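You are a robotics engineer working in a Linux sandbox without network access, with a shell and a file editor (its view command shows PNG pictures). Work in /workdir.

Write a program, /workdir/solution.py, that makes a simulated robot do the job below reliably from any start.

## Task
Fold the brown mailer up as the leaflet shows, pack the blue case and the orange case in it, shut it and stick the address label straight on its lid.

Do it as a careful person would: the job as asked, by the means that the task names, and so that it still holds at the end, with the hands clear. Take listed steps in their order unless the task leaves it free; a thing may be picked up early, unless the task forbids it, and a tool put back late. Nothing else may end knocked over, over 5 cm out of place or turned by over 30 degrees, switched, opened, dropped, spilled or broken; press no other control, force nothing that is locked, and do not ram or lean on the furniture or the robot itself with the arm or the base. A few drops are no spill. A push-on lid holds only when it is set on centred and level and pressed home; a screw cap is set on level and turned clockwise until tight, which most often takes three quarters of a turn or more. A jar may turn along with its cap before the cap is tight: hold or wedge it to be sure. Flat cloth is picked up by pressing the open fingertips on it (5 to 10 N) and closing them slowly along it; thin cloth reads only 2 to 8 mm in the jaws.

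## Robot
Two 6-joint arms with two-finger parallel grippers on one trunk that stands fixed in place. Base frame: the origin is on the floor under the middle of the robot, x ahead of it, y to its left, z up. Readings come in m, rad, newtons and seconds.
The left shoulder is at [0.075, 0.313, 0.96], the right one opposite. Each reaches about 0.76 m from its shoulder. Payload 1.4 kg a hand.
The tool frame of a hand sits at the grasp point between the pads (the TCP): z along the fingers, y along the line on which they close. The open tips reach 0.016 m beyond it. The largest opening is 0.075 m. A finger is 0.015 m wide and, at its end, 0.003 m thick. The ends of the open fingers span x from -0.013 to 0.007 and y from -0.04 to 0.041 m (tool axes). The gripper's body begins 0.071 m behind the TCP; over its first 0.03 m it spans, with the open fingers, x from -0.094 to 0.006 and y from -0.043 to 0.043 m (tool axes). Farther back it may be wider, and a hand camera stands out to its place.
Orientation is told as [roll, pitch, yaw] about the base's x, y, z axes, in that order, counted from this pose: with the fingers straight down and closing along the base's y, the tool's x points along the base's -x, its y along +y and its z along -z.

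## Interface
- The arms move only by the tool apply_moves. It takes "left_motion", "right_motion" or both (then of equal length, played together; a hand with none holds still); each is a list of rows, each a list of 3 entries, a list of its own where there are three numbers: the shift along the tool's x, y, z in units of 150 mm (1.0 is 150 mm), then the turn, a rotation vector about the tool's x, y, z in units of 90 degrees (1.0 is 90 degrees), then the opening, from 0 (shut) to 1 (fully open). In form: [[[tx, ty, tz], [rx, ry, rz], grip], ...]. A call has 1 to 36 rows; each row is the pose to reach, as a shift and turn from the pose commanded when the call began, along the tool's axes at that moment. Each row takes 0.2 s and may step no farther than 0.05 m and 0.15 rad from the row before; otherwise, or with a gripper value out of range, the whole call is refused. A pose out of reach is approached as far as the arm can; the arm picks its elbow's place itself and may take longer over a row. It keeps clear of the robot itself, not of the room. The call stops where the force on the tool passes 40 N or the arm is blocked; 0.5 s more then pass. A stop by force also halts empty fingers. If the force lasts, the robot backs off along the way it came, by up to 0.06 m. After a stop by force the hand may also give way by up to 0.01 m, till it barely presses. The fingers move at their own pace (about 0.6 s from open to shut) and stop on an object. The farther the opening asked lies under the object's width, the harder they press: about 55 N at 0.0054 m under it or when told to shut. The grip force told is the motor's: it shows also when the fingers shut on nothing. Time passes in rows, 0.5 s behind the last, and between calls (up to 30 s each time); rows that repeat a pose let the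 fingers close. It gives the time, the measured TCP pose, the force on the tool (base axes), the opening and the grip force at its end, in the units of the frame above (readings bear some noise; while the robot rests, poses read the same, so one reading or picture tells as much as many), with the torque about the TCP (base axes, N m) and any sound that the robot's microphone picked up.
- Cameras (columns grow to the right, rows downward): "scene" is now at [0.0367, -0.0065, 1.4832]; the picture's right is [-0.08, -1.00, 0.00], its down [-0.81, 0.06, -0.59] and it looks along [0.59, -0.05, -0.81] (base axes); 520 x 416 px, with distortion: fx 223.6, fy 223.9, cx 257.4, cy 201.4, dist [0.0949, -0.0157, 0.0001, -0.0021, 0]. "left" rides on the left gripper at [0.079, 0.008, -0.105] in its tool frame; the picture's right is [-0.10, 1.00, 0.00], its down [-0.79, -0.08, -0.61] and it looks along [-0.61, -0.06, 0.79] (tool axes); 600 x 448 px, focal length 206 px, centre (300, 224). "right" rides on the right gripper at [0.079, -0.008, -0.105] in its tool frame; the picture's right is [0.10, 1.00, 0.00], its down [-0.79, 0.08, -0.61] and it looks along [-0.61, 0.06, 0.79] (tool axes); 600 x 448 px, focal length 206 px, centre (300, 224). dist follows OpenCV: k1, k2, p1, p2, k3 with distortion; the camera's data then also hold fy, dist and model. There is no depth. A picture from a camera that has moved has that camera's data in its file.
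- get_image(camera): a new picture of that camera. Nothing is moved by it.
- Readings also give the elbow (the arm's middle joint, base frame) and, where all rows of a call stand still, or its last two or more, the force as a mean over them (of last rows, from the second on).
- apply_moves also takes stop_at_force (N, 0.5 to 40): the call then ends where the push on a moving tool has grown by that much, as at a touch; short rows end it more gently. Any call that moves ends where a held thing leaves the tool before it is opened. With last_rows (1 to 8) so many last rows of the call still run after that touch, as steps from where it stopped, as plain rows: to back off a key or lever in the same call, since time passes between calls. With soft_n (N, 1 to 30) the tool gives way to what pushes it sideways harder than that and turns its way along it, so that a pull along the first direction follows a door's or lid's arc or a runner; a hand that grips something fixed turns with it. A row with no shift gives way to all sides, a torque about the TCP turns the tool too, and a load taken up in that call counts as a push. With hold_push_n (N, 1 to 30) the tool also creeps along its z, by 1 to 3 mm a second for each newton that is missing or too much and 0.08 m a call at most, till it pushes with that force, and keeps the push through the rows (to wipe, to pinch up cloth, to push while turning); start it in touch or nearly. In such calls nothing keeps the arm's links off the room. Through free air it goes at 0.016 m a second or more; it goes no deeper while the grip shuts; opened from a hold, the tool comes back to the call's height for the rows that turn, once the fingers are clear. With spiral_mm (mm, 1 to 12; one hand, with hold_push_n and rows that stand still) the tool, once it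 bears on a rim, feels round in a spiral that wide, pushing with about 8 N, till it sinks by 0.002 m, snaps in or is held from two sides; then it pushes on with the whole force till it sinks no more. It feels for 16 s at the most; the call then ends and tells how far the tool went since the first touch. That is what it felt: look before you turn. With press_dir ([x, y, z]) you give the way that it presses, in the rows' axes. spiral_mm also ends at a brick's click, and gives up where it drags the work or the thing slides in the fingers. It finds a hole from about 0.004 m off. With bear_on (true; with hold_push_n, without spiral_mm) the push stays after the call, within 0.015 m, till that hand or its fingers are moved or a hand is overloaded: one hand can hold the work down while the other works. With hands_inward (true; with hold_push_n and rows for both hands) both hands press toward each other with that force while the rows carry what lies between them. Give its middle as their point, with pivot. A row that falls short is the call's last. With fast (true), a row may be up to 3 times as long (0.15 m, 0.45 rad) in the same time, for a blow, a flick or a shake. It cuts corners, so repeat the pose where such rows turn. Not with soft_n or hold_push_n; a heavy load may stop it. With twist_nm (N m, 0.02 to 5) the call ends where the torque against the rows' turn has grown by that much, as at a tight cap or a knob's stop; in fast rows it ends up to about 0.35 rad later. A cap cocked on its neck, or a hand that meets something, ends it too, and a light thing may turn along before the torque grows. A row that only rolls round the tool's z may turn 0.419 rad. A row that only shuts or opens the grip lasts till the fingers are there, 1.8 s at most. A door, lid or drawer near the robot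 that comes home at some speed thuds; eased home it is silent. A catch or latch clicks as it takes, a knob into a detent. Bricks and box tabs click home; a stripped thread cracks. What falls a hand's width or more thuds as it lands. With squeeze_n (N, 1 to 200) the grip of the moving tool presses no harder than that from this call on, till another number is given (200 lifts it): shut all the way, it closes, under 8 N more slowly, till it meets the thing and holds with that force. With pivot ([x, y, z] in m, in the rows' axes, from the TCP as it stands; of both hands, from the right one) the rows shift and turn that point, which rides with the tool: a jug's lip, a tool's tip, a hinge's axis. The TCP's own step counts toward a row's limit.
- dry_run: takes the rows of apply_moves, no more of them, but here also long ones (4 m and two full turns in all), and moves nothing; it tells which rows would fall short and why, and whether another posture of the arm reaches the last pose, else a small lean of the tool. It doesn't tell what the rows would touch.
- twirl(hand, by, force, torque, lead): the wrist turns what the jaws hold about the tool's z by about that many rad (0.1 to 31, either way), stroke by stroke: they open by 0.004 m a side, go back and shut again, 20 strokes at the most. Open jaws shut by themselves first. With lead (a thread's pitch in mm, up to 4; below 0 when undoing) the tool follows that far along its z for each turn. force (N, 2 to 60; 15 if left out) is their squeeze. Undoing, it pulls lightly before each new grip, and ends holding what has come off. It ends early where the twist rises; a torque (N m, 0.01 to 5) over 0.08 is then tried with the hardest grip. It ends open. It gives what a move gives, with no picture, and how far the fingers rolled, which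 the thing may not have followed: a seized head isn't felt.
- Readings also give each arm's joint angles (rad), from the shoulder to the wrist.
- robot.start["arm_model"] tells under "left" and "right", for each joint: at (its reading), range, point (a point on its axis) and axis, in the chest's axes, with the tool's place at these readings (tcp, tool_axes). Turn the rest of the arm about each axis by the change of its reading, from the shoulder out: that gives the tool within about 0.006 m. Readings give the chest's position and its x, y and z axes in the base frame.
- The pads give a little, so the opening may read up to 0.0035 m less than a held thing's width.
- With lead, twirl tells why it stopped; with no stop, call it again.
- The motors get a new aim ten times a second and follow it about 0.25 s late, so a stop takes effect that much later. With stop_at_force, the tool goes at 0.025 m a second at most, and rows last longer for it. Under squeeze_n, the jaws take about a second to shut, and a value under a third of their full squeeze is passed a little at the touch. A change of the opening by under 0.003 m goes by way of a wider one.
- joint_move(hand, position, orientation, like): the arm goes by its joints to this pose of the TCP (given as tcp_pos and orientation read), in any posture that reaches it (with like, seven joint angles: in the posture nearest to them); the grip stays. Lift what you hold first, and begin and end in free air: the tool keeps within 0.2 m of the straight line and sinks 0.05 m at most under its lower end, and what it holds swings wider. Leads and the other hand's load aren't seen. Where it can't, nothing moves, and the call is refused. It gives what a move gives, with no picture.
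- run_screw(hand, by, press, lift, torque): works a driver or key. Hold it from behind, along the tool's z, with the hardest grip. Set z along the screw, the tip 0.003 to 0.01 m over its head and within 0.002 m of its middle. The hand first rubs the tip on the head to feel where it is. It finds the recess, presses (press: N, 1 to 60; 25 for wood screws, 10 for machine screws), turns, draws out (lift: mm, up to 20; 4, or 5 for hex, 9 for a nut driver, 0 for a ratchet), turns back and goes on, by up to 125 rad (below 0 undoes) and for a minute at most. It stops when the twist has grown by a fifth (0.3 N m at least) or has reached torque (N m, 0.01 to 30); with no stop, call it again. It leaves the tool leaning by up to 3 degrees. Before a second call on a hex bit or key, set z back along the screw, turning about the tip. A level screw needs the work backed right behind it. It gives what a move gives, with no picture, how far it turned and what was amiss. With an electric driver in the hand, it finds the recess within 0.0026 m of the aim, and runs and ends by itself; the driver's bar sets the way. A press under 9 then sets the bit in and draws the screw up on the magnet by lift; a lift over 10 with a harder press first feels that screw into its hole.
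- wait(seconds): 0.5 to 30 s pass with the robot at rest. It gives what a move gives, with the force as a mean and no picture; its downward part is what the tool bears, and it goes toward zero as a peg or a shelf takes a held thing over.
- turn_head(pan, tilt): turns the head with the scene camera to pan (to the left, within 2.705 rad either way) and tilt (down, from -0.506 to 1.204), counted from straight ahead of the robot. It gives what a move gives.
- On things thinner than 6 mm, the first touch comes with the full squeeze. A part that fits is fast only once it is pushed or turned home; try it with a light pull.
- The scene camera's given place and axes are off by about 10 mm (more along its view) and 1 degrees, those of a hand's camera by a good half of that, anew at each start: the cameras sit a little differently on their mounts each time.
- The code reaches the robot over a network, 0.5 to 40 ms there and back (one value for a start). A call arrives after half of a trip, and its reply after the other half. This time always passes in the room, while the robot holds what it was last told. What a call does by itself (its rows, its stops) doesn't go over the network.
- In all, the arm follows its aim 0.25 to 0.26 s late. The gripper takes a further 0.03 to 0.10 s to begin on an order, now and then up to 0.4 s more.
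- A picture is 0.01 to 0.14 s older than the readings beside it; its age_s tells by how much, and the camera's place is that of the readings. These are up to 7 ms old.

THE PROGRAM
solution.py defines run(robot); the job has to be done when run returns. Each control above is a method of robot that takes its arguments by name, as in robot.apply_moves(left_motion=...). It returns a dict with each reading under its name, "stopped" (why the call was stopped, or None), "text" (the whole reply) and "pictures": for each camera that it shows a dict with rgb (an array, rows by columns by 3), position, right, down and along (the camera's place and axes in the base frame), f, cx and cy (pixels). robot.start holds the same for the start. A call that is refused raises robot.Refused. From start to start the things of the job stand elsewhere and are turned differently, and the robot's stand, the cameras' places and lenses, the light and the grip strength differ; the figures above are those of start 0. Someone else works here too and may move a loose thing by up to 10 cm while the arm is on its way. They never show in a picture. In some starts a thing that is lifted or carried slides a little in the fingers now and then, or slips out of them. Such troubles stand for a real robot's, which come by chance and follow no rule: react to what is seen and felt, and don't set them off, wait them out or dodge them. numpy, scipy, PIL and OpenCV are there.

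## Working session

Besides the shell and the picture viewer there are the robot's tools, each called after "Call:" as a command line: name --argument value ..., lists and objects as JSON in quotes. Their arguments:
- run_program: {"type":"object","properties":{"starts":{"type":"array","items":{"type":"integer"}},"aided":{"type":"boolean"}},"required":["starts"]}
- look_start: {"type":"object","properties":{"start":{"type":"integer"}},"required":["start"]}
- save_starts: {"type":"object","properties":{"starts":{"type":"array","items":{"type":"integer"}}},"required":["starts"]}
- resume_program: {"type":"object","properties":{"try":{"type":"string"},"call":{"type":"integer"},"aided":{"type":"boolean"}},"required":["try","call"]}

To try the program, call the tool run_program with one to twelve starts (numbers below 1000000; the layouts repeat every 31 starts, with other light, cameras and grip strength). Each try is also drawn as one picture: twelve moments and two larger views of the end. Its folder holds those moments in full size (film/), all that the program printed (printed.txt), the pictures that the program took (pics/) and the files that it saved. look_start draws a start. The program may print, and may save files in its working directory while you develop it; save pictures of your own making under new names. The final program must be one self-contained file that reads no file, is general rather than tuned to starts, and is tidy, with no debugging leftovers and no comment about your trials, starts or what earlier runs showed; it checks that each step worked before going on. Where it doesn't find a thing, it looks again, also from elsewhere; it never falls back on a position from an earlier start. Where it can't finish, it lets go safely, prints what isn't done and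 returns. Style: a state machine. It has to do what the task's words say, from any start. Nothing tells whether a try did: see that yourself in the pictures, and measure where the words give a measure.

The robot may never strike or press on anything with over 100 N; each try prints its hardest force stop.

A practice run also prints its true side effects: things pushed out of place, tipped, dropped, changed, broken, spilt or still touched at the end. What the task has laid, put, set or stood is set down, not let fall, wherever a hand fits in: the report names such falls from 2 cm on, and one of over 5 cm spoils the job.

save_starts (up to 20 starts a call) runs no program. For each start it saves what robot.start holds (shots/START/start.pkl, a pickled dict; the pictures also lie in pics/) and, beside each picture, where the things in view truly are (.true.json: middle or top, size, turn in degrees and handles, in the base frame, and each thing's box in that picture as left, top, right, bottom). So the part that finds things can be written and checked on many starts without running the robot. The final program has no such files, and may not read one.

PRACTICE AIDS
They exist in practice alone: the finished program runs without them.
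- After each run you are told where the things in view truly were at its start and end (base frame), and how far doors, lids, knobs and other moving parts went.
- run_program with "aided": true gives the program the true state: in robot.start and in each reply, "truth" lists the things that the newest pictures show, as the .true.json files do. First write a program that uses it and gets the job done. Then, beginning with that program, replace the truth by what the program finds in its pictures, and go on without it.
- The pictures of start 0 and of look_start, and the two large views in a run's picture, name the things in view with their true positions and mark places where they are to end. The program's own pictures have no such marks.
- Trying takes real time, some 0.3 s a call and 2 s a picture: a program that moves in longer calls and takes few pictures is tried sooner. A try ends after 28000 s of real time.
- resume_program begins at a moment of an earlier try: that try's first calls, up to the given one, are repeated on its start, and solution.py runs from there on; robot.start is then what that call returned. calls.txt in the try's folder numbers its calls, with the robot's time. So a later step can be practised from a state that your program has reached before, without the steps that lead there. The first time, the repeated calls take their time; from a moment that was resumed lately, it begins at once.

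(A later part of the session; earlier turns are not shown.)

```bash
cd /workdir; cat src/h_layout.py dev/hooks.py; cat l
```

```text
# ---------------------------------------------------------------- choosing where on the table each piece of work is done

WALLS_UP = {"front": 90, "back": 75}
BOXED = side_done("left") | side_done("right") | {"front": 82}
WINGS_IN = {"left wing": 95, "right wing": 95}
SHUT = BOXED | WINGS_IN | {"front": 88, "back": 90, "lid": 90, "flap": 90}
LABEL_X = 18
BLANK_MIDDLE = np.array([0.0, 40.0])


def scoop_scenes(m, before):
    for r, tilt in ((123, 10), (124, 42), (98, 62)):
        yield m, {"left": end_way(m, 0, r, tilt, 0.3, above=-1)}


def handover_scenes(m, before):
    way = front_way(hanging(m).but(front=4), FRONT_GRASP).but(grip=0.9)
    yield hanging(m), {"left": lifted_way(hanging(m)), "right": way}
    yield hanging(m), {"left": lifted_way(hanging(m)).back(0.05, 0.6), "right": way.back(0.06)}
    for t in (0.3, 0.6):
        yield before.toward(m, t).but({name: angle * t for name, angle in HANG.items()}, propped=1), {}


def held_up(m):
    """A scene with the mailer in the right hand."""
    return m, {"right": front_way(m, FRONT_GRASP)}


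def raising_scenes(m, before):
    for plate, front in ((20, 8), (50, 3), (84, 2)):
        yield held_up(m.but(plate=plate, front=front))
    yield held_up(before.toward(m, 0.6).but(pitch=-25, roll=6, propped=1))


def creasing_scenes(m, before):
    for plate in (84, 115, 150):
        yield held_up(m.but(plate=plate))
    for t in (0.25, 0.5, 0.75):
        yield held_up(spun(before, m, t).but(plate=80, z=0.008))


def left_scenes(m, before):
    yield from side_scenes(m, "left")
    yield held_up(m.but(front=8, plate=36))
    for t in (0.3, 0.6, 0.8, 1):
        yield held_up(swung_back(before, m, t))


def right_scenes(m, before):
    yield from side_scenes(m, "right")
    yield before.toward(m, 0.5).but(WALLS_UP | side_done("left"), z=0.012), {}


def side_scenes(m, hand):
    m = m.but(WALLS_UP | (side_done("left") if hand == "right" else {}))
    holder = {"right": front_way(m, FRONT_GRASP)} if hand == "left" else {"left": side_grip(m, "left")}
    yield m, holder | {hand: side_way(m, hand, 0, 0, 60, r=78, above=20)}
    for outer, rolled, tilt, grip in ((50, 0, 42, 0), (92, 30, 5, 0), (92, 95, 0, 0.8), (92, 180, 0, 0.2)):
        yield m.but(side_folds(hand, outer, rolled)), {hand: side_way(m, hand, outer, rolled, tilt, grip=grip)}


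def closing_scenes(m, before):
    m = m.but(BOXED)
    for hand in HANDS:
        yield m, {hand: flap_grip(m.but(flap=10), hand, 25, 14, 0.8).back(0.05)}
        yield m, {hand: flap_grip(m.but(lid=-3, flap=28), hand, 20, 12, 0)}
    yield m, {"right": flap_grip(m.but(lid=-24, flap=118), "right", 85, 12, 0)}
    yield m, {"left": flap_press(m.but(flap=60), 5, 1, off=25)}
    yield m, {"left": flap_span(m.but(back=90, lid=73, flap=104), 20, 26, 0), "right": lid_press(m.but(lid=84))}
    for x in (-30, 30):
        yield m, {"left": case_grip(Case(x=m.at(x, 0, 0)[0], y=m.at(x, 0, 0)[1], yaw=m["yaw"]), 0.7)}
    yield m, {"left": wipe_way(m, LABEL_X, 30, 58)}


def labelling_scenes(m, hold):
    for point, rise in (((LABEL_X, -50, 75), 25), ((LABEL_X, -14, 62), 25), ((LABEL_X, -8, 120), 30)):
        yield m, {"right": label_way(m, hold, point, 0.16, rise)}


# For each piece of work: where the mailer best lies for it (x, y, yaw), and some moments of it and of the way there.
STATIONS = {
    "scoop": ((0.43, 0.08, -70), scoop_scenes),
    "handover": ((0.42, 0.07, -65), handover_scenes),
    "raising": ((0.425, 0.08, -66), raising_scenes),
    "creasing": ((0.385, 0.153, -150), creasing_scenes),
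    "left": ((0.432, 0.05, -78), left_scenes),
    "right": ((0.44, 0.12, -85), right_scenes),
    "closing": ((0.41, 0.06, -78), closing_scenes)}


def rim_points(thing, step=0.02):
    slabs = thing.slabs()
    corners = [outline @ R.T + t for R, t, outline, _ in slabs]
    return np.vstack(corners + [carried(slabs, *rim_of(thing, step)[:2])])


BLANK_RIM = rim_points(Mailer(), 0.03) - [0, 0, TABLE]


def blank_between(a, b, t):
    """The flat blank part of the way between two places, turning about its middle."""
    return a.placed(BLANK_MIDDLE, a.at(*BLANK_MIDDLE, 0) * (1 - t) + b.at(*BLANK_MIDDLE, 0) * t, a["yaw"] + (b["yaw"] - a["yaw"]) * t)


def strokes_between(a, b):
    """The places at which the strokes end that slide the blank from one place to another."""
    n = max(abs(b["yaw"] - a["yaw"]) / 52, np.linalg.norm(b.at(*BLANK_MIDDLE, 0) - a.at(*BLANK_MIDDLE, 0)) / 0.17)
    return [blank_between(a, b, k / np.ceil(n)) for k in range(1, int(np.ceil(n)) + 1)] if n > 0.02 else []


def swept(places):
    """The blank's rim all along its way through some places."""
    steps = [blank_between(a, b, t) for a, b in zip(places, places[1:]) for t in (0.2, 0.4, 0.6, 0.8, 1)]
    return [BLANK_RIM @ m.R.T + m.middle for m in steps]


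class Layout(Cell):
    """The robot with a plan of its table."""

    def __init__(self, robot):
        super().__init__(robot)
        self.stations = {}
        self.label_hold = self.label_rise = None

    def scenes(self, name, m):
        names = list(STATIONS)
        yield from STATIONS[name][1](m, self.stations.get(names[names.index(name) - 1]))
        if name == "closing":
            yield from labelling_scenes(m.but(SHUT), self.label_hold)

    def choose_label_hold(self, boxes):
        """A way to pinch the label that has room at the feeder, and also over a box in one of some places."""
        space = self.space("right", but=("mailer", "other arm", "feeder", *CASES))
        options = [(1e-4 * abs(swing) + 1e-4 * abs(rise - 25) + 0.001 * (camera < 0), ((swing, camera), rise))
                   for swing in (-20, 0, 20, 40) for camera in (1, -1) for rise in (15, 25, 35, 45)]

        def gaps(option):
            hold, rise = option
            for point in ((0, -62, 13), (0, -24, 1), (0, -10, 75)):
                way = label_way(self.label, hold, point, 0.5, rise)
                yield min(space.gap(way, ["joints"]), 0.1 * self["right"].joint_margin(way))
            yield 0.1 * max(min(self["right"].joint_margin(ways["right"]) for _, ways in labelling_scenes(m, hold)) for m in boxes)

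        (self.label_hold, self.label_rise), room = best_of(options, gaps, 0.02)
        note("label hold", self.label_hold, self.label_rise, "room %.0f" % (room * 1000))  #DEV

    def scene_gaps(self, scenes, but=()):
        """The room that the mailer and the arms have in some scenes: to other things, to the joints' stops and on the table."""
        things = self.obstacles(but)
        for m, ways in scenes:
            for hand, way in ways.items():
                margin = self[hand].joint_margin(way)
                yield min(0.008 + 0.085 * margin, 0.4 * margin)
                gaps = Space(self[hand], things).gaps(way)
                yield min(gaps[name] for name in things)
                yield from (min(gaps[name] + 0.013, 3 * gaps[name]) for name in ("trunk", "shoulder"))
                if way.tip[2] < TABLE + 0.012 and hand == "left":
                    yield way.tip[0] - self.bench.edge
            rim = rim_points(m, 0.04)
            yield min(thing.distance(rim).min() for thing in things.values())
            yield min(m.at(x, -FLOOR_Y, 0)[0] for x in (-FLOOR_X, FLOOR_X)) - self.bench.edge + 0.025 + m.middle[2] - TABLE + m["plate"]

    def choose_station(self, name, but=()):
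        x, y, yaw = STATIONS[name][0]
        options = [(0.06 * np.hypot(dx, 0.6 * dy) + 1.5e-4 * abs(turn), Mailer(x=x + dx, y=y + dy, yaw=yaw + turn))
                   for dx in np.arange(-0.075, 0.08, 0.015) for dy in np.arange(-0.125, 0.13, 0.025) for turn in range(-35, 22, 7)]
        self.stations[name], room = best_of(options, lambda m: self.scene_gaps(self.scenes(name, m), but), 0.025)
        note("station", name, self.stations[name], "room %.0f" % (room * 1000))  #DEV

    def slide_path(self, but=()):
        """The places through which the blank slides to the first station in few strokes and clear of everything."""
        start, goal, things = self.mailer, self.stations["scoop"], self.obstacles(but).values()
        options, short = [], wrap(goal["yaw"] - start["yaw"], 360)
        for turn in (short, short - 360 * np.sign(short)) if abs(short) > 120 else (short,):
            end = goal.but(yaw=start["yaw"] + turn)
            stops = [[]] + [[start.placed(BLANK_MIDDLE, (x, y), start["yaw"] + turn * t) for t in shares]
                            for x in np.arange(0.37, 0.55, 0.035) for y in np.arange(-0.04, 0.22, 0.035) for shares in ((0.2,), (0.5,), (0, 1))]
            for places in ([start, *between, end] for between in stops):
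                path = [start] + [m for a, b in zip(places, places[1:]) for m in strokes_between(a, b)]
                length = sum(np.linalg.norm(b.at(*BLANK_MIDDLE, 0) - a.at(*BLANK_MIDDLE, 0)) for a, b in zip(path, path[1:]))
                options.append((0.003 * len(path) + 0.02 * length, path))

        def gaps(path):
            yield min(m.at(*BLANK_MIDDLE, 0)[0] for m in path[1:] or path) - self.bench.edge - 0.05
            for k, rim in enumerate(swept(path)):
                yield min(thing.distance(rim).min() for thing in things) + (0.008 if k == 0 else 0)

        path, room = best_of(options, gaps, 0.02)
        note("slide path", *path[1:], "room %.0f" % (room * 1000))  #DEV
        return path

    def work_balls(self):
        """Balls that fill what the mailer and the hands will sweep near the table."""
        parts = [np.c_[rim, np.zeros(len(rim))] for rim in swept(self.slide_path(but=CASES))]
        for name, station in self.stations.items():
            for m, ways in self.scenes(name, station):
                rim = rim_points(m)
                parts += [np.c_[rim, np.zeros(len(rim))]] + [arm_balls(hand, way) for hand, way in ways.items()]
        balls = np.vstack(parts)
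        return balls[balls[:, 2] - balls[:, 3] < TABLE + 0.05]

    def case_room(self, name, case, mailer, forward=PACKING_LEAN):
        """The room that the left hand has for taking up a case with some lean."""
        space = self.space("left", mailer, but=(name, "other arm"))
        ways = [case_grip(case, 0.9, forward).but(EZ * up) for up in (0, 0.05)]
        flat = [panel for panel, (R, t) in space.frames.items() if R[2, 2] > 0.99 and t[2] < TABLE + 0.004]
        return min(min(space.gap(way, ["table", "joints"] + flat), 0.12 * self["left"].joint_margin(way)) for way in ways)

    def parking_place(self, name, balls, forward):
        """A place for a case that is out of the way, and from which it can be packed later."""
        case, box, rim = self.cases[name], self.stations["closing"].but(BOXED), rim_points(self.mailer)
        others = self.obstacles([name]).values()
        options = [(0.01 * np.hypot(x - case["x"], y - case["y"]) + 3e-5 * abs(yaw + 90), Case(x=x, y=y, yaw=yaw))
                   for x in np.arange(self.bench.edge + 0.04, 0.68, 0.015) for y in np.arange(0.1, 0.56, 0.015)
                   for yaw in (-150, -120, -90, -60, -35)]

        def gaps(place):
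            yield (place.distance(balls[:, :3]) - balls[:, 3]).min()
            yield place.distance(rim).min()
            corners = rim_points(place)
            yield min(thing.distance(corners - EZ * 0.006).min() for thing in others) + 0.005
            yield corners[:, 0].min() - self.bench.edge + 0.015
            yield self.case_room(name, place, box) + 0.008
            yield self.case_room(name, place, self.mailer, forward) + 0.008

        place, room = best_of(options, gaps, 0.025)
        note("parking", name, place, "room %.0f" % (room * 1000))  #DEV
        return place, room


# ---- development hooks
import pickle, time, os, traceback
np.set_printoptions(precision=1, suppress=True, linewidth=250)
LOG = open('log.txt', 'a')
TRUTH, CLOCK, VIEWS = {}, [0.0], []
def true_state(name):
    t = TRUTH.get(name)
    return t and dict(x=t['centre'][0], y=t['centre'][1], yaw=t['yaw'])
def true_folds():
    return {n[13:].replace('wall top','top').replace(' wall','').replace('lid wing','wing').replace('tuck ',''): t['now'] for n, t in TRUTH.items() if 'now' in t and 'mailer' in n}
short = lambda n: ''.join(w[0] for w in n.split()) if ' ' in n else n
def show(a):
    if isinstance(a, Fit): return '%s n%d/%.2f' % (show(a.thing), a.count, a.share) + ' sd ' + ' '.join('%.1f' % (v * (1000 if k in 'xyz' else 1)) for k, v in a.spread.items())
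    if isinstance(a, Thing): return '<' + ' '.join('%s %.0f' % (short(k), v * (1000 if k in ('x', 'y', 'z') else 1)) for k, v in a.state.items() if not isinstance(a, Mailer) or k in ('x', 'y', 'z', 'yaw', 'roll', 'pitch', 'plate', 'front', 'back', 'lid', 'flap')) + '>'
    if isinstance(a, float): return '%.3f' % a
    return str(a).replace('array', '').replace('\n', '')
def note(*a): print('%4.0f' % CLOCK[0], *map(show, a), file=LOG, flush=True)
def dev_truth(reply):
    if 'truth' in reply: TRUTH.update({t['name']: t for t in reply['truth']})
SEEN = {}
def dev_folds(force=False):
    out = []
    for k, v in sorted(true_folds().items()):
        if abs(v - SEEN.get(k, 0)) > (1.5 if k == 'back' else 2.5) or (force and abs(v) > 3): SEEN[k] = v; out.append('%s %.0f' % (short(k), v))
    return ' '.join(out)
def dev_off(m):
    t = TRUTH.get('brown mailer')
    if not t or not m: return ''
    R, c = m.frames['floor']; d = (np.array(t['centre']) - (c + R[:, 2] * .0012)) @ rot_z(m['yaw'] * DEG) * 1000
    return 'm %.0f %.0f %.0f' % tuple(d) + (' %.0fd' % wrap(t['yaw'] - m['yaw'], 360) if t['tilt'] < 60 else '') + (' t%d' % t['tilt'] if t['tilt'] else '')
LAST = {}
def dev_reply(rig, reply):
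    CLOCK[0] = reply.get('time', CLOCK[0]); dev_truth(reply); LAST['n'] = LAST.get('n', 0) + 1
    for l in reply['text'].split('\n'):
        if l and (':' not in l or any(k in l for k in ('reach', 'sound', 'heard', 'click', 'stop'))) and 'so far' not in l: note('   >>', l[:200])
def dev_moved(rig, paths, ok):
    names = [f.name for f in traceback.extract_stack() if f.name not in ('run', 'run_both', 'move', 'dev_moved', 'work', '<module>', '<lambda>')]
    m = getattr(rig, 'mailer', None); folds = dev_folds()
    if not m or ('go' in names and not folds and ok) or 'calibrate' in names: return
    o = ['  .' + names[-1][:10]]
    for h in paths:
        a = rig[h]; Z = rot_z(m['yaw'] * DEG); w = paths[h][-1]
        o.append('%s(%.0f %.0f %.0f) lag(%.0f %.0f %.0f) g%.1f' % (h[0], *((a.tip() - m.middle * [1, 1, 0] - EZ * TABLE) @ Z * 1000), *((a.tip() - w.tip) @ Z * 1000), a.gap * 1000))
    note(*o, folds, '|', dev_off(m))
def dev_fit(cell, fit, free, views=()):
    if views: dev_save('fit_%d' % views[0].number, dict(state=fit.thing.state, views=[v.number for v in views], free=free, start=cell.mailer.state))
    T = true_folds(); m = fit.thing
    note('  fit n%d/%.2f' % (fit.count, fit.share), dev_off(m), *['%s %.0f(%s)' % (short(k), m[k] * (1000 if k in 'xyz' else 1), '%.0f' % T[k] if k in T else '') for k in free or {} if k not in ('x', 'y', 'yaw')])
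STOP = []
class Halt(Exception): pass
CALLS = [0]
class Counted:
    def __init__(s, robot): s._r = robot
    def __getattr__(s, name):
        f = getattr(s._r, name)
        if name in ('start', 'Refused'): return f
        def call(**k):
            CALLS[0] += 1; r = f(**k); CLOCK[0] = r.get('time', CLOCK[0]); return r
        return call
def dev_state(cell, state):
    note('STATE', state, '#%d' % CALLS[0], 'at', cell.mailer, dev_folds(True), 'cpu %.0f' % time.process_time())
    dev_save('at_%s' % state, freeze(cell.__dict__) | {'_time': CLOCK[0], '_call': CALLS[0]})
    if state in STOP: raise Halt()
def dev_run(robot, stop=(), state=None, before=None):
    import glob
    STOP.extend(stop); dev_truth(robot.start); robot = Counted(robot); t = robot.start.get('time', 0)
    if t > 0:
        for path in sorted(glob.glob('/workdir/runs/*/at_*.pkl'), key=os.path.getmtime, reverse=True):
            d = pickle.load(open(path, 'rb'))
            if abs(d['_time'] - t) < 0.08 and (not state or path.endswith('at_%s.pkl' % state)): break
        else: note('NO STATE FOR', t); return
        job = object.__new__(Job); job.__dict__.update(getattr(Job, 'dev_defaults', {})); job.__dict__.update(thaw(d)); job.robot, job.reply = robot, robot.start
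        state = os.path.basename(path)[3:-4]; CALLS[0] = d.get('_call', 0); CLOCK[0] = t; note('resumed', path)
    else: job = Job(robot)
    try:
        if before: state = before(job) or state
        job.work(*[state] * bool(state)); note('DONE', dev_folds(True))
    except Halt: note('HALT')
    except Exception as e: note('FAIL', repr(e)[:150], [(f.name, f.lineno) for f in traceback.extract_tb(e.__traceback__)][2:], dev_folds(True))
    return job
def dev_side(tag):
    T = true_folds(); a, b, c = (T.get('left ' + k, 0) for k in ('outer', 'top', 'inner'))
    note('  side', tag, '%.1f %.1f %.1f' % (a, b, c), 'end %.1f' % (55.2 * np.sin(a * DEG) + 6.5 * np.sin((a + b) * DEG) + 53.3 * np.sin((a + b + c) * DEG)))
def dev_view(cell, camera, view, reply):
    dev_truth(reply)
    if 'truth' in reply or True:
        v = dict(view.__dict__); v['rgb'] = cv2.imencode('.png', np.uint8(np.clip(view.rgb + .5, 0, 255)))[1]; v['open'] = cv2.imencode('.png', np.uint8(view.open))[1]
        n = len(VIEWS); VIEWS.append(camera); view.number = n
        with open('views.pkl', 'ab') as f: pickle.dump(dict(n=n, t=CLOCK[0], camera=camera, view=v, belief=cell.mailer and cell.mailer.state, truth=dict(TRUTH)), f)
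def dev_save(name, data): pickle.dump(data, open(name + '.pkl', 'wb'))
def freeze(o):
    if isinstance(o, Thing): return ('thing', type(o).__name__, o.state)
    if isinstance(o, (Way, Arm, Bench)): return ('object', type(o).__name__, freeze(o.__dict__))
    if isinstance(o, dict): return {k: freeze(v) for k, v in o.items() if k not in ('robot', 'reply')}
    if isinstance(o, list): return [freeze(v) for v in o]
    return o
def thaw(o):
    if isinstance(o, tuple) and o and isinstance(o[0], str) and o[0] == 'thing': return globals()[o[1]](**o[2])
    if isinstance(o, tuple) and o and isinstance(o[0], str) and o[0] == 'object':
        x = object.__new__(globals()[o[1]]); x.__dict__.update(thaw(o[2])); return x
    if isinstance(o, dict): return {k: thaw(v) for k, v in o.items()}
    if isinstance(o, list): return [thaw(v) for v in o]
    return o
def dev_keep(cell, name):
    dev_save(name, freeze(cell.__dict__)); note('kept', name, cell.reply['time'])
def compare(cell, tag=''):
    o = [tag]
    for name, t in (('brown mailer', cell.mailer), ('blue case', cell.cases.get('blue')), ('orange case', cell.cases.get('orange')), ('address label', cell.label)):
        s = true_state(name)
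        if s and t: o.append('%s %.0f %.0f %.1f' % (name[:4], (t['x'] - s['x']) * 1e3, (t['y'] - s['y']) * 1e3, wrap(t['yaw'] - s['yaw'], 180)))
    note('belief-truth', *o)
#!/bin/bash
# usage: l [start] [tail n]
d=$(ls -d /workdir/runs/*_start${1:-*}|tail -1); echo $d
cat $d/log.txt | cut -c1-220 | tail -${2:-1000}
```

```bash
cd /workdir; cat src/d_plan.py src/e_see.py
```

```text
# ---------------------------------------------------------------- finding a way through the room

PARK = {h: Way([0.3, 0.42 * SIDE[h], 1.0], DOWN, 1.0) for h in HANDS}
TRUNK_X, TRUNK_Z = 0.18, 0.888


def best_of(options, gaps_of, enough):
    """Of some (cost, option) pairs the one that gains most: its least gap, up to enough, less its cost. Also that gap."""
    best, gain, room = None, -np.inf, -np.inf
    for cost, option in sorted(options, key=lambda pair: pair[0]):
        if enough - cost <= gain:
            break
        least = enough
        for gap in gaps_of(option):
            least = min(least, gap)
            if least - cost <= gain:
                break
        else:
            best, gain, room = option, least - cost, least
    return best, room


class Space:
    """What one arm has to keep clear of."""

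    def __init__(self, arm, blocks, mailer=None, other=None):
        self.arm, self.hand, self.blocks = arm, arm.hand, dict(blocks)
        self.frames = mailer.frames if mailer else {}
        self.other = arm_balls(OTHER[arm.hand], other) if other else None

    def gaps(self, way):
        """The room that is left at a waypoint, to each thing."""
        balls = arm_balls(self.hand, way)
        points, radius = balls[:, :3], balls[:, 3]
        gaps = {"joints": 0.4 * self.arm.joint_margin(way), "table": (points[:, 2] - radius).min() - TABLE,
                "trunk": (np.maximum(points[:, 0] - TRUNK_X, points[:, 2] - TRUNK_Z) - radius).min(),
                "shoulder": np.hypot(*(balls[CAMERA_BALL, :2] - shoulder(self.hand)[:2])) - 0.1}
        for name, block in self.blocks.items():
            gaps[name] = (block.distance(points) - radius).min()
        for name, (R, t) in self.frames.items():
            own = (points - t) @ R
            height = abs(own[:, 2] - CARD / 2)
            near = height - radius < 0.04
            if near.any():
                aside = np.maximum(polygon_distance(own[near], PANELS[name][3]), 0)
                gaps[name] = (np.hypot(aside, height[near]) - radius[near]).min() - CARD / 2
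        if self.other is not None:
            gaps["other arm"] = gap_between(balls, self.other) - 0.01
        return gaps

    def gap(self, way, but=()):
        return min(gap for name, gap in self.gaps(way).items() if name not in but)

    def line(self, a, b):
        """Waypoints from one pose to another: straight for the tool when they are close, else for the joints."""
        qa, qb = joints_for(self.hand, a.p, a.R), joints_for(self.hand, b.p, b.R)
        n = int(max(np.linalg.norm(b.p - a.p) / 0.025, abs(qb - qa).max() / 0.09)) + 1
        steps = np.linspace(0, 1, n + 1)[1:]
        if abs(qb - qa).max() < 0.9 and np.allclose(a.R, b.R):
            return [a.toward(b, t) for t in steps]
        return [Way(*chain(self.hand, qa + (qb - qa) * t)[:2], a.grip + (b.grip - a.grip) * t) for t in steps]

    def route(self, start, goal, margin=0.02):
        """A short clear chain of lines between two poses: by way of poses above and behind them, else of random ones."""
        if self.arm.joint_margin(goal) < -0.02:
            raise Trouble("a pose is out of the %s arm's reach" % self.hand)
        ends = [(end, min(margin, self.gap(end) - 0.002)) for end in (start, goal)]

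        def clear(way):
            return self.gap(way) >= min([margin] + [gap + 0.1 * np.linalg.norm(way.p - end.p) for end, gap in ends])

        detours = [end.but(EZ * up - end.R[:, 2] * back + EY * SIDE[self.hand] * out) for end in (start, goal)
                   for up, back, out in ((0.04, 0, 0), (0, 0.05, 0), (0.04, 0.08, 0), (0.1, 0, 0), (0.05, 0.02, 0.1))]
        detours += [Way([x, y * SIDE[self.hand], z], DOWN, goal.grip) for x, y, z in ((0.3, 0.42, 1.0), (0.33, 0.25, 0.95))]
        nodes, checked = [start, goal], {}
        random = np.random.default_rng(0)
        qa, qb = joints_for(self.hand, start.p, start.R), joints_for(self.hand, goal.p, goal.R)
        for spread in (0.1, 0.2, 0.3, 0.5, 0.7, 0):
            nodes += [way for way in detours if clear(way)]
            ways = self._search(nodes, checked, clear)
            if ways:
                return ways
            detours = [Way(*chain(self.hand, np.clip(qa + (qb - qa) * t + random.normal(0, spread, 6), Q_LOW + 0.08, Q_HIGH - 0.08))[:2],
                           goal.grip) for t in np.clip(random.uniform(-0.3, 1.3, 30), 0, 1)]

    def _search(self, nodes, checked, clear):
        """The shortest way from the first node to the second, testing lines only as they come into question."""
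        joints = np.array([joints_for(self.hand, way.p, way.R) for way in nodes]) * [1.5, 1.5, 1.5, 1, 1, 0.4]
        cost = np.linalg.norm(joints[:, None] - joints, axis=2) + 0.2
        for leg in checked:
            if not checked[leg]:
                cost[leg] = np.inf
        for _ in range(120):
            length, before = dijkstra(cost, indices=0, return_predecessors=True)
            if not np.isfinite(length[1]):
                break
            legs, i = [], 1
            while i:
                legs.insert(0, (before[i], i))
                i = before[i]
            for leg in legs:
                if leg not in checked:
                    ways = self.line(nodes[leg[0]], nodes[leg[1]])
                    order = sorted(range(len(ways)), key=lambda k: (k % 4, k))
                    checked[leg] = ways if all(clear(ways[k]) for k in order) else None
                if not checked[leg]:
                    cost[leg] = np.inf
                    break
            else:
                return [way for leg in legs for way in checked[leg]]


# ---------------------------------------------------------------- finding things in pictures

# For each colour: a strong and a weak channel, and the logarithm of their ratio (per unit of the table's warmth, and beyond).
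TINTS = {"card": (0, 2, 1, 0.12), "orange": (0, 1, 0.4, 0.33), "blue": (2, 0, -1, 0.38), "paper": (2, 0, -1, -0.15)}


class View:
    """A picture without its distortion, the place and axes of its camera, and what the arms hide in it."""

    def __init__(self, picture, p, R, warmth=None, arms=()):
        self.p, self.R, self.warmth = p, R, warmth
        self.focal = np.array([picture["f"], picture.get("fy", picture["f"])])
        self.centre = np.array([picture["cx"], picture["cy"]])
        self.rgb = np.float32(picture["rgb"])
        self.size = self.rgb.shape[1::-1]
        if "dist" in picture:
            K = np.array([[self.focal[0], 0, self.centre[0]], [0, self.focal[1], self.centre[1]], [0, 0, 1]])
            maps = cv2.initUndistortRectifyMap(K, np.array(picture["dist"], float), None, K, self.size, cv2.CV_32FC1)
            self.rgb = np.maximum(cv2.remap(self.rgb, *maps, cv2.INTER_CUBIC), 0)
        self.open = np.float32(self.rgb.max(2) > 0)
        for ball in arms:
            depth = self.depth(ball[:3])
            if depth > ball[3] + 0.02:
                radius = (ball[3] + 0.002 + 0.012 * depth) * self.focal[0] * np.linalg.norm(ball[:3] - p) / depth ** 2
                cv2.circle(self.open, tuple(np.int32(self.project(ball[:3]))), int(radius + 1), 0, -1)

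    def depth(self, points):
        return (points - self.p) @ self.R[:, 2]

    def project(self, points):
        own = (points - self.p) @ self.R
        return np.clip(own[..., :2] / np.maximum(own[..., 2:], 0.005) * self.focal + self.centre, -3000, 3000)

    @cached_property
    def colour(self):
        """How much more red than blue each pixel holds, how much green beside them, and how bright it is; as logarithms."""
        red, green, blue = cv2.split(np.log(cv2.GaussianBlur(self.rgb, (0, 0), 0.7) + 4))
        return red - blue, green - (red + blue) / 2, green

    @cached_property
    def table_light(self):
        return np.percentile(self.colour[2][abs(self.colour[0] - self.warmth) < 0.04], 70)

    def evidence(self, name):
        """For each pixel, how much it speaks for a thing of a colour."""
        warmth, light = self.colour[0] - self.warmth, self.colour[2] - self.table_light
        if name == "card":
            return np.where((warmth > 0.12) & (warmth < 0.95), 1.0, -1.0)
        if name == "dark":
            return np.where((warmth < -0.22) & (light < -0.5), 1.0, -0.5)
        if name == "bright":
            return np.where((warmth < -0.08) & (light > -0.25), 1.0, -0.5)
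        return np.where((self.tint(name) > 8) & (light > -1.7), 1.0, 0.0)

    def tint(self, name):
        """A picture that is above zero on things of a colour, and blends evenly across their edges."""
        channels = cv2.split(self.rgb + 4)
        if name == "bright":
            return (channels[1] - 0.65 * np.exp(self.table_light)) / 4
        strong, weak, share, beyond = TINTS[name]
        ratio = np.exp((share * self.warmth + beyond) / 2)
        return channels[strong] / ratio - channels[weak] * ratio

    def outline(self, thing):
        """A mask of what a thing would cover."""
        mask = np.zeros(self.size[::-1], np.uint8)
        for R, t, outline, thickness in thing.slabs():
            faces = np.vstack([outline + EZ * thickness / 2, outline - EZ * thickness / 2]) @ R.T + t
            cv2.fillConvexPoly(mask, cv2.convexHull(np.int32(self.project(faces) * 16)), 1, cv2.LINE_8, 4)
        return mask

    def filling(self, thing, colour="card"):
        """By how many pixels a colour outweighs others in a thing's outline."""
        return np.sum(self.outline(thing) * self.evidence(colour) * self.open)


def sample(image, pixels):
    pixels = np.float32(pixels)
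    rows = pixels.reshape(-1, pixels.shape[-2], 2)
    return cv2.remap(np.float32(image), rows[..., 0], rows[..., 1], cv2.INTER_LINEAR).reshape(pixels.shape[:-1])


def plan_grid(x, y, z, step):
    """Points of a level grid over two ranges."""
    X, Y = np.meshgrid(np.arange(*x, step), np.arange(*y, step), indexing="ij")
    return np.stack([X, Y, np.full_like(X, z)], -1)


def table_warmth(view):
    """The table's colour: the shade that is most common along with that of the card, which is a fixed step warmer."""
    pixels = view.project(plan_grid((0.25, 0.68), (-0.3, 0.35), TABLE, 0.004))
    warmth, _, light = (sample(channel, pixels) for channel in view.colour)
    warmth = warmth[(sample(view.open, pixels) > 0.99) & (light > 4.3)]
    shades = np.arange(-0.1, 0.45, 0.01)
    share = [np.mean(abs(warmth - w) < 0.03) * (np.mean(abs(warmth - w - 0.235) < 0.04) + 0.02) for w in shades]
    return float(np.median(warmth[abs(warmth - shades[np.argmax(share)]) < 0.05]))


def search(view, thing, evidence, turns, x, y, height=0.0, step=0.004):
    """Try a thing at all places of two ranges and at some turns: the best one, and how well the evidence fills it."""
    reach = max(np.linalg.norm(outline @ R.T + t - thing.middle, axis=1).max() for R, t, outline, _ in thing.slabs()) + 0.03
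    n = int(reach / step)
    grid = plan_grid((x[0] - n * step, x[1] + n * step), (y[0] - n * step, y[1] + n * step), TABLE + height, step)
    field = sample(evidence * view.open, view.project(grid))
    near = view.project(plan_grid((-n - 0.01, n), (-n - 0.01, n), 0, 1) * step + [thing["x"], thing["y"], TABLE + height])
    best = (-np.inf, thing, 0.0)
    for turn in turns:
        turned = thing.but(yaw=thing["yaw"] + turn)
        shape = sample(view.outline(turned), near)
        score = cv2.matchTemplate(field, shape, cv2.TM_CCORR)
        i, j = np.unravel_index(score.argmax(), score.shape)
        if score[i, j] > best[0]:
            best = score[i, j], turned.but(x=grid[i + n, j + n, 0], y=grid[i + n, j + n, 1]), score[i, j] / max(shape.sum(), 1)
    return best[1:]


def rim_of(thing, step=0.004):
    """Points along the rims of a thing's plates: the plate's number, the point and the way that the rim runs there."""
    rim = []
    for i, (_, _, outline, _) in enumerate(thing.slabs()):
        for a, b in zip(outline, np.roll(outline, -1, 0)):
            n = int(np.linalg.norm(b - a) / step - 0.5)
            rim += [(i, *(a + (b - a) * (k + 1) / (n + 1)), *unit(b - a)) for k in range(n)]
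    rim = np.array(rim)
    return np.int32(rim[:, 0]), rim[:, 1:4], rim[:, 4:]


def carried(slabs, index, points):
    """Points of plates, taken into the room."""
    R, t = (np.array([slab[k] for slab in slabs])[index] for k in (0, 1))
    return np.einsum("nij,nj->ni", R, points) + t


def skyline(view, thing, rim):
    """The rim points that a view should show against the background: plate, point, and the outward way in the picture."""
    slabs, (index, points, runs) = thing.slabs(), rim
    half = np.array([slab[3] / 2 for slab in slabs])[index, None] * EZ
    here, ahead, above = (view.project(carried(slabs, index, points + d)) for d in (0, runs * 1e-3, half))
    normal = (ahead - here)[:, ::-1] * [1, -1]
    length = np.linalg.norm(normal, axis=1)
    normal = np.vstack([normal, -normal]) / (np.tile(length, 2)[:, None] + 1e-9)
    index, length = np.tile(index, 2), np.tile(length, 2)
    points = np.tile(points, (2, 1)) + np.tile(half, (2, 1)) * np.sign(np.sum(np.tile(above - here, (2, 1)) * normal, 1))[:, None]
    room = carried(slabs, index, points)
    probes = view.project(room)[:, None] + normal[:, None] * np.array([2.0, 3.5])[:, None]
    depth = view.depth(room)
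    keep = (sample(view.outline(thing), probes).max(1) < 0.3) & (sample(view.open, probes).min(1) > 0.99)
    keep &= (depth > 0.04) & (length * depth > 0.25e-3 * view.focal[0])
    return index[keep], points[keep], normal[keep]


def edge_offsets(tint, view, pixels, normals, spans):
    """How far outward of some pixels a colour ends, and whether it does so clearly."""
    steps = np.arange(-int(spans.max()) - 4, int(spans.max()) + 4.1, 0.5)
    lines = pixels[:, None] + normals[:, None] * steps[:, None]
    profile, free = sample(tint, lines), sample(view.open, lines) > 0.99
    level = gaussian_filter1d(profile, 1.5)
    fall = -gaussian_filter1d(profile, 2.0, order=1)
    crossing = (np.roll(level, 4, 1) > 0) & (np.roll(level, -4, 1) < 0) & np.roll(free, 5, 1) & np.roll(free, -5, 1)
    peak = crossing & (fall >= np.roll(fall, 1, 1)) & (fall > np.roll(fall, -1, 1)) & (fall > 0.8) & (abs(steps) <= spans[:, None])
    k = np.clip(np.argmax(peak * np.sqrt(abs(fall)) * np.exp(-(steps / spans[:, None]) ** 2), 1), 1, len(steps) - 2)
    rows = np.arange(len(k))
    a, b, c = fall[rows, k - 1], fall[rows, k], fall[rows, k + 1]
    return steps[k] + 0.25 * np.clip((a - c) / (a - 2 * b + c - 1e-9), -1, 1), peak[rows, k]


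class Fit:
    """A thing laid onto its skyline in some views. free tells what may change in its state, and by about how much."""

    def __init__(self, thing, views, free, colour="card"):
        names, prior = list(free), np.array(list(free.values()), float)
        start, rim = np.array([thing[name] for name in names]), rim_of(thing)
        tints = [view.tint(colour) for view in views]
        shift, information = np.zeros(len(names)), np.eye(len(names))
        self.thing, self.count, self.share = thing, 0, 0.0
        for looseness in (1.0, 0.8, 0.55, 0.35, 0.2, 0.1, 0.05, 0.0):
            rows = self._measure(views, tints, rim, names, prior, looseness)
            if not rows:
                break
            slopes, offsets, found, spans, pixel = (np.concatenate(part) for part in zip(*rows))
            move = np.zeros(len(names))
            for tightness in (0.5, 0.35, 0.25, 0.2, 0.2):
                miss = offsets - slopes @ move
                weight = found / (1 + (miss / np.maximum(spans * tightness, np.maximum(0.7 * pixel, 1.2e-3))) ** 2) ** 2
                weight = weight / np.maximum(spans * tightness, 0.003) ** 2
                information = slopes.T @ (slopes * weight[:, None]) + np.eye(len(names))
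                move = np.linalg.solve(information, slopes.T @ (weight * offsets) - shift)
            shift = shift + move
            self.thing = thing.but(dict(zip(names, start + shift * prior)))
            agrees = found & (abs(offsets - slopes @ move) < np.maximum(pixel, 0.002))
            self.count, self.share = int(agrees.sum()), float(agrees.mean())
        self.spread = dict(zip(names, np.sqrt(np.diag(np.linalg.inv(information))) * prior))

    def _measure(self, views, tints, rim, names, prior, looseness):
        """For each skyline point, in metres across the view: how it moves with the state and where the edge is seen."""
        thing, rows = self.thing, []
        nudged = [thing.but({name: thing[name] + 0.01 * size}).slabs() for name, size in zip(names, prior)]
        for view, tint in zip(views, tints):
            index, points, normals = skyline(view, thing, rim)
            if len(index):
                room = carried(thing.slabs(), index, points)
                pixels, pixel = view.project(room), view.depth(room) / view.focal[0]
                slopes = np.array([np.sum((view.project(carried(slabs, index, points)) - pixels) * normals, 1) for slabs in nudged]).T * 100
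                spans = np.minimum(np.maximum(2.5, 0.003 / pixel) + 2 * looseness * np.linalg.norm(slopes, axis=1), 45)
                offsets, found = edge_offsets(tint, view, pixels, normals, spans)
                rows.append((slopes * pixel[:, None], offsets * pixel, found, spans * pixel, pixel))
        return rows


def fingertip(rgb, finger):
    """The pixel of an open fingertip (0 or 1) in a hand's picture, if it stands against an even, bright ground."""
    grey = rgb.mean(2)
    top, left = 150, 190
    part = grey[top:250, left:410]
    dark, bright = np.percentile(part, 5), np.percentile(part[:60], 60)
    mask = cv2.morphologyEx(np.uint8(part < dark + 0.42 * (bright - dark)), cv2.MORPH_OPEN, np.ones((3, 3), np.uint8))
    labels = cv2.connectedComponents(mask)[1]
    roots = labels[-1, 145:205] if finger else labels[-1, 15:80]
    if not roots.any():
        return None
    ys, xs = np.nonzero(labels == np.bincount(roots[roots > 0]).argmax())
    u, v = int(round(xs[ys <= ys.min() + 1].mean())) + left, ys.min() + top
    if ys.min() < 8 or (u > 300) != finger:
        return None
    patch = grey[v - 6:v + 7, u - 11:u + 12]
    ground = np.r_[patch[1:4, 5:-5].ravel(), patch[3:8, 3:6].ravel(), patch[3:8, -6:-3].ravel()]
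    contrast = np.median(ground) - np.percentile(grey[v + 6:v + 12, u - 5:u + 6], 25)
    if ground.std() >= 0.1 * contrast:
        return None
    cover = np.clip((np.median(ground) - patch[:, 4:-4]) / contrast, -0.2, 1)
    width, solid = cover.sum(1), np.clip(cover - 0.15, 0, 1)
    k = np.argmax(width > 2)
    row = k - (width[k] - 2) / (width[k] - width[k - 1])
    return np.array([u + np.interp(row + 2, np.arange(13), solid @ np.arange(-7, 8) / (solid.sum(1) + 1e-9)), v - 6 + row])


class Bench:
    """The table as the scene camera sees it: its near edge, and how far points are from whatever else stands on it."""
    X, Y, STEP = (0.08, 0.98), (-0.8, 0.85), 0.005

    def __init__(self, view, things):
        warmth, green, light = view.colour
        bare = (abs(warmth - view.warmth) < 0.075) & (light > view.table_light - 0.7)
        bare &= abs(green - np.median(green[bare])) < 0.05
        grid = plan_grid(self.X, self.Y, TABLE, self.STEP)
        x, y = grid[..., 0], grid[..., 1]
        wide = cv2.morphologyEx(np.uint8(sample(bare, view.project(grid)) > 0.5), cv2.MORPH_OPEN, np.ones((5, 5), np.uint8))
        columns = wide.sum(0) > 12
        self.edge = np.median(x[wide.argmax(0), 0][columns & (y[0] < 0.5)]) + 0.008
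        on_table = (x > self.edge + 0.012) & (y > y[0][columns].min() + 0.02)
        for thing in things:
            bare |= cv2.dilate(view.outline(thing), np.ones((9, 9), np.uint8)) > 0
        taken = on_table & (sample(bare, view.project(grid)) < 0.5)
        _, labels, stats, _ = cv2.connectedComponentsWithStats(np.uint8(taken))
        taken &= stats[labels, cv2.CC_STAT_AREA] > 5
        self.levels = []
        for height, probes in ((0.018, ()), (0.095, (0.015, 0.03, 0.045)), (0.27, (0.07, 0.1, 0.13, 0.16))):
            for z in probes:
                taken &= sample(~bare * view.open, view.project(grid + EZ * z)) > 0.5
            taken &= (x > self.edge + 0.36) | (height < 0.1)
            self.levels.append((height, self.signed_distance(taken)))

    def signed_distance(self, taken):
        solid = cv2.morphologyEx(np.uint8(taken), cv2.MORPH_CLOSE, np.ones((9, 9), np.uint8))
        outside, inside = (cv2.distanceTransform(mask, cv2.DIST_L2, 5).clip(0, 200) for mask in (1 - solid, solid))
        return (outside - np.maximum(inside - 1, 0)) * self.STEP

    def distance(self, points):
        rows, columns = self.levels[0][1].shape
        i = np.clip(np.int32((points[:, 0] - self.X[0]) / self.STEP + 0.5), 0, rows - 1)
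        j = np.clip(np.int32((points[:, 1] - self.Y[0]) / self.STEP + 0.5), 0, columns - 1)
        out = np.array([(field[i, j], points[:, 2] - TABLE - height) for height, field in self.levels])
        return (np.linalg.norm(np.maximum(out, 0), axis=1) + np.minimum(out.max(1), 0)).min(0)
```

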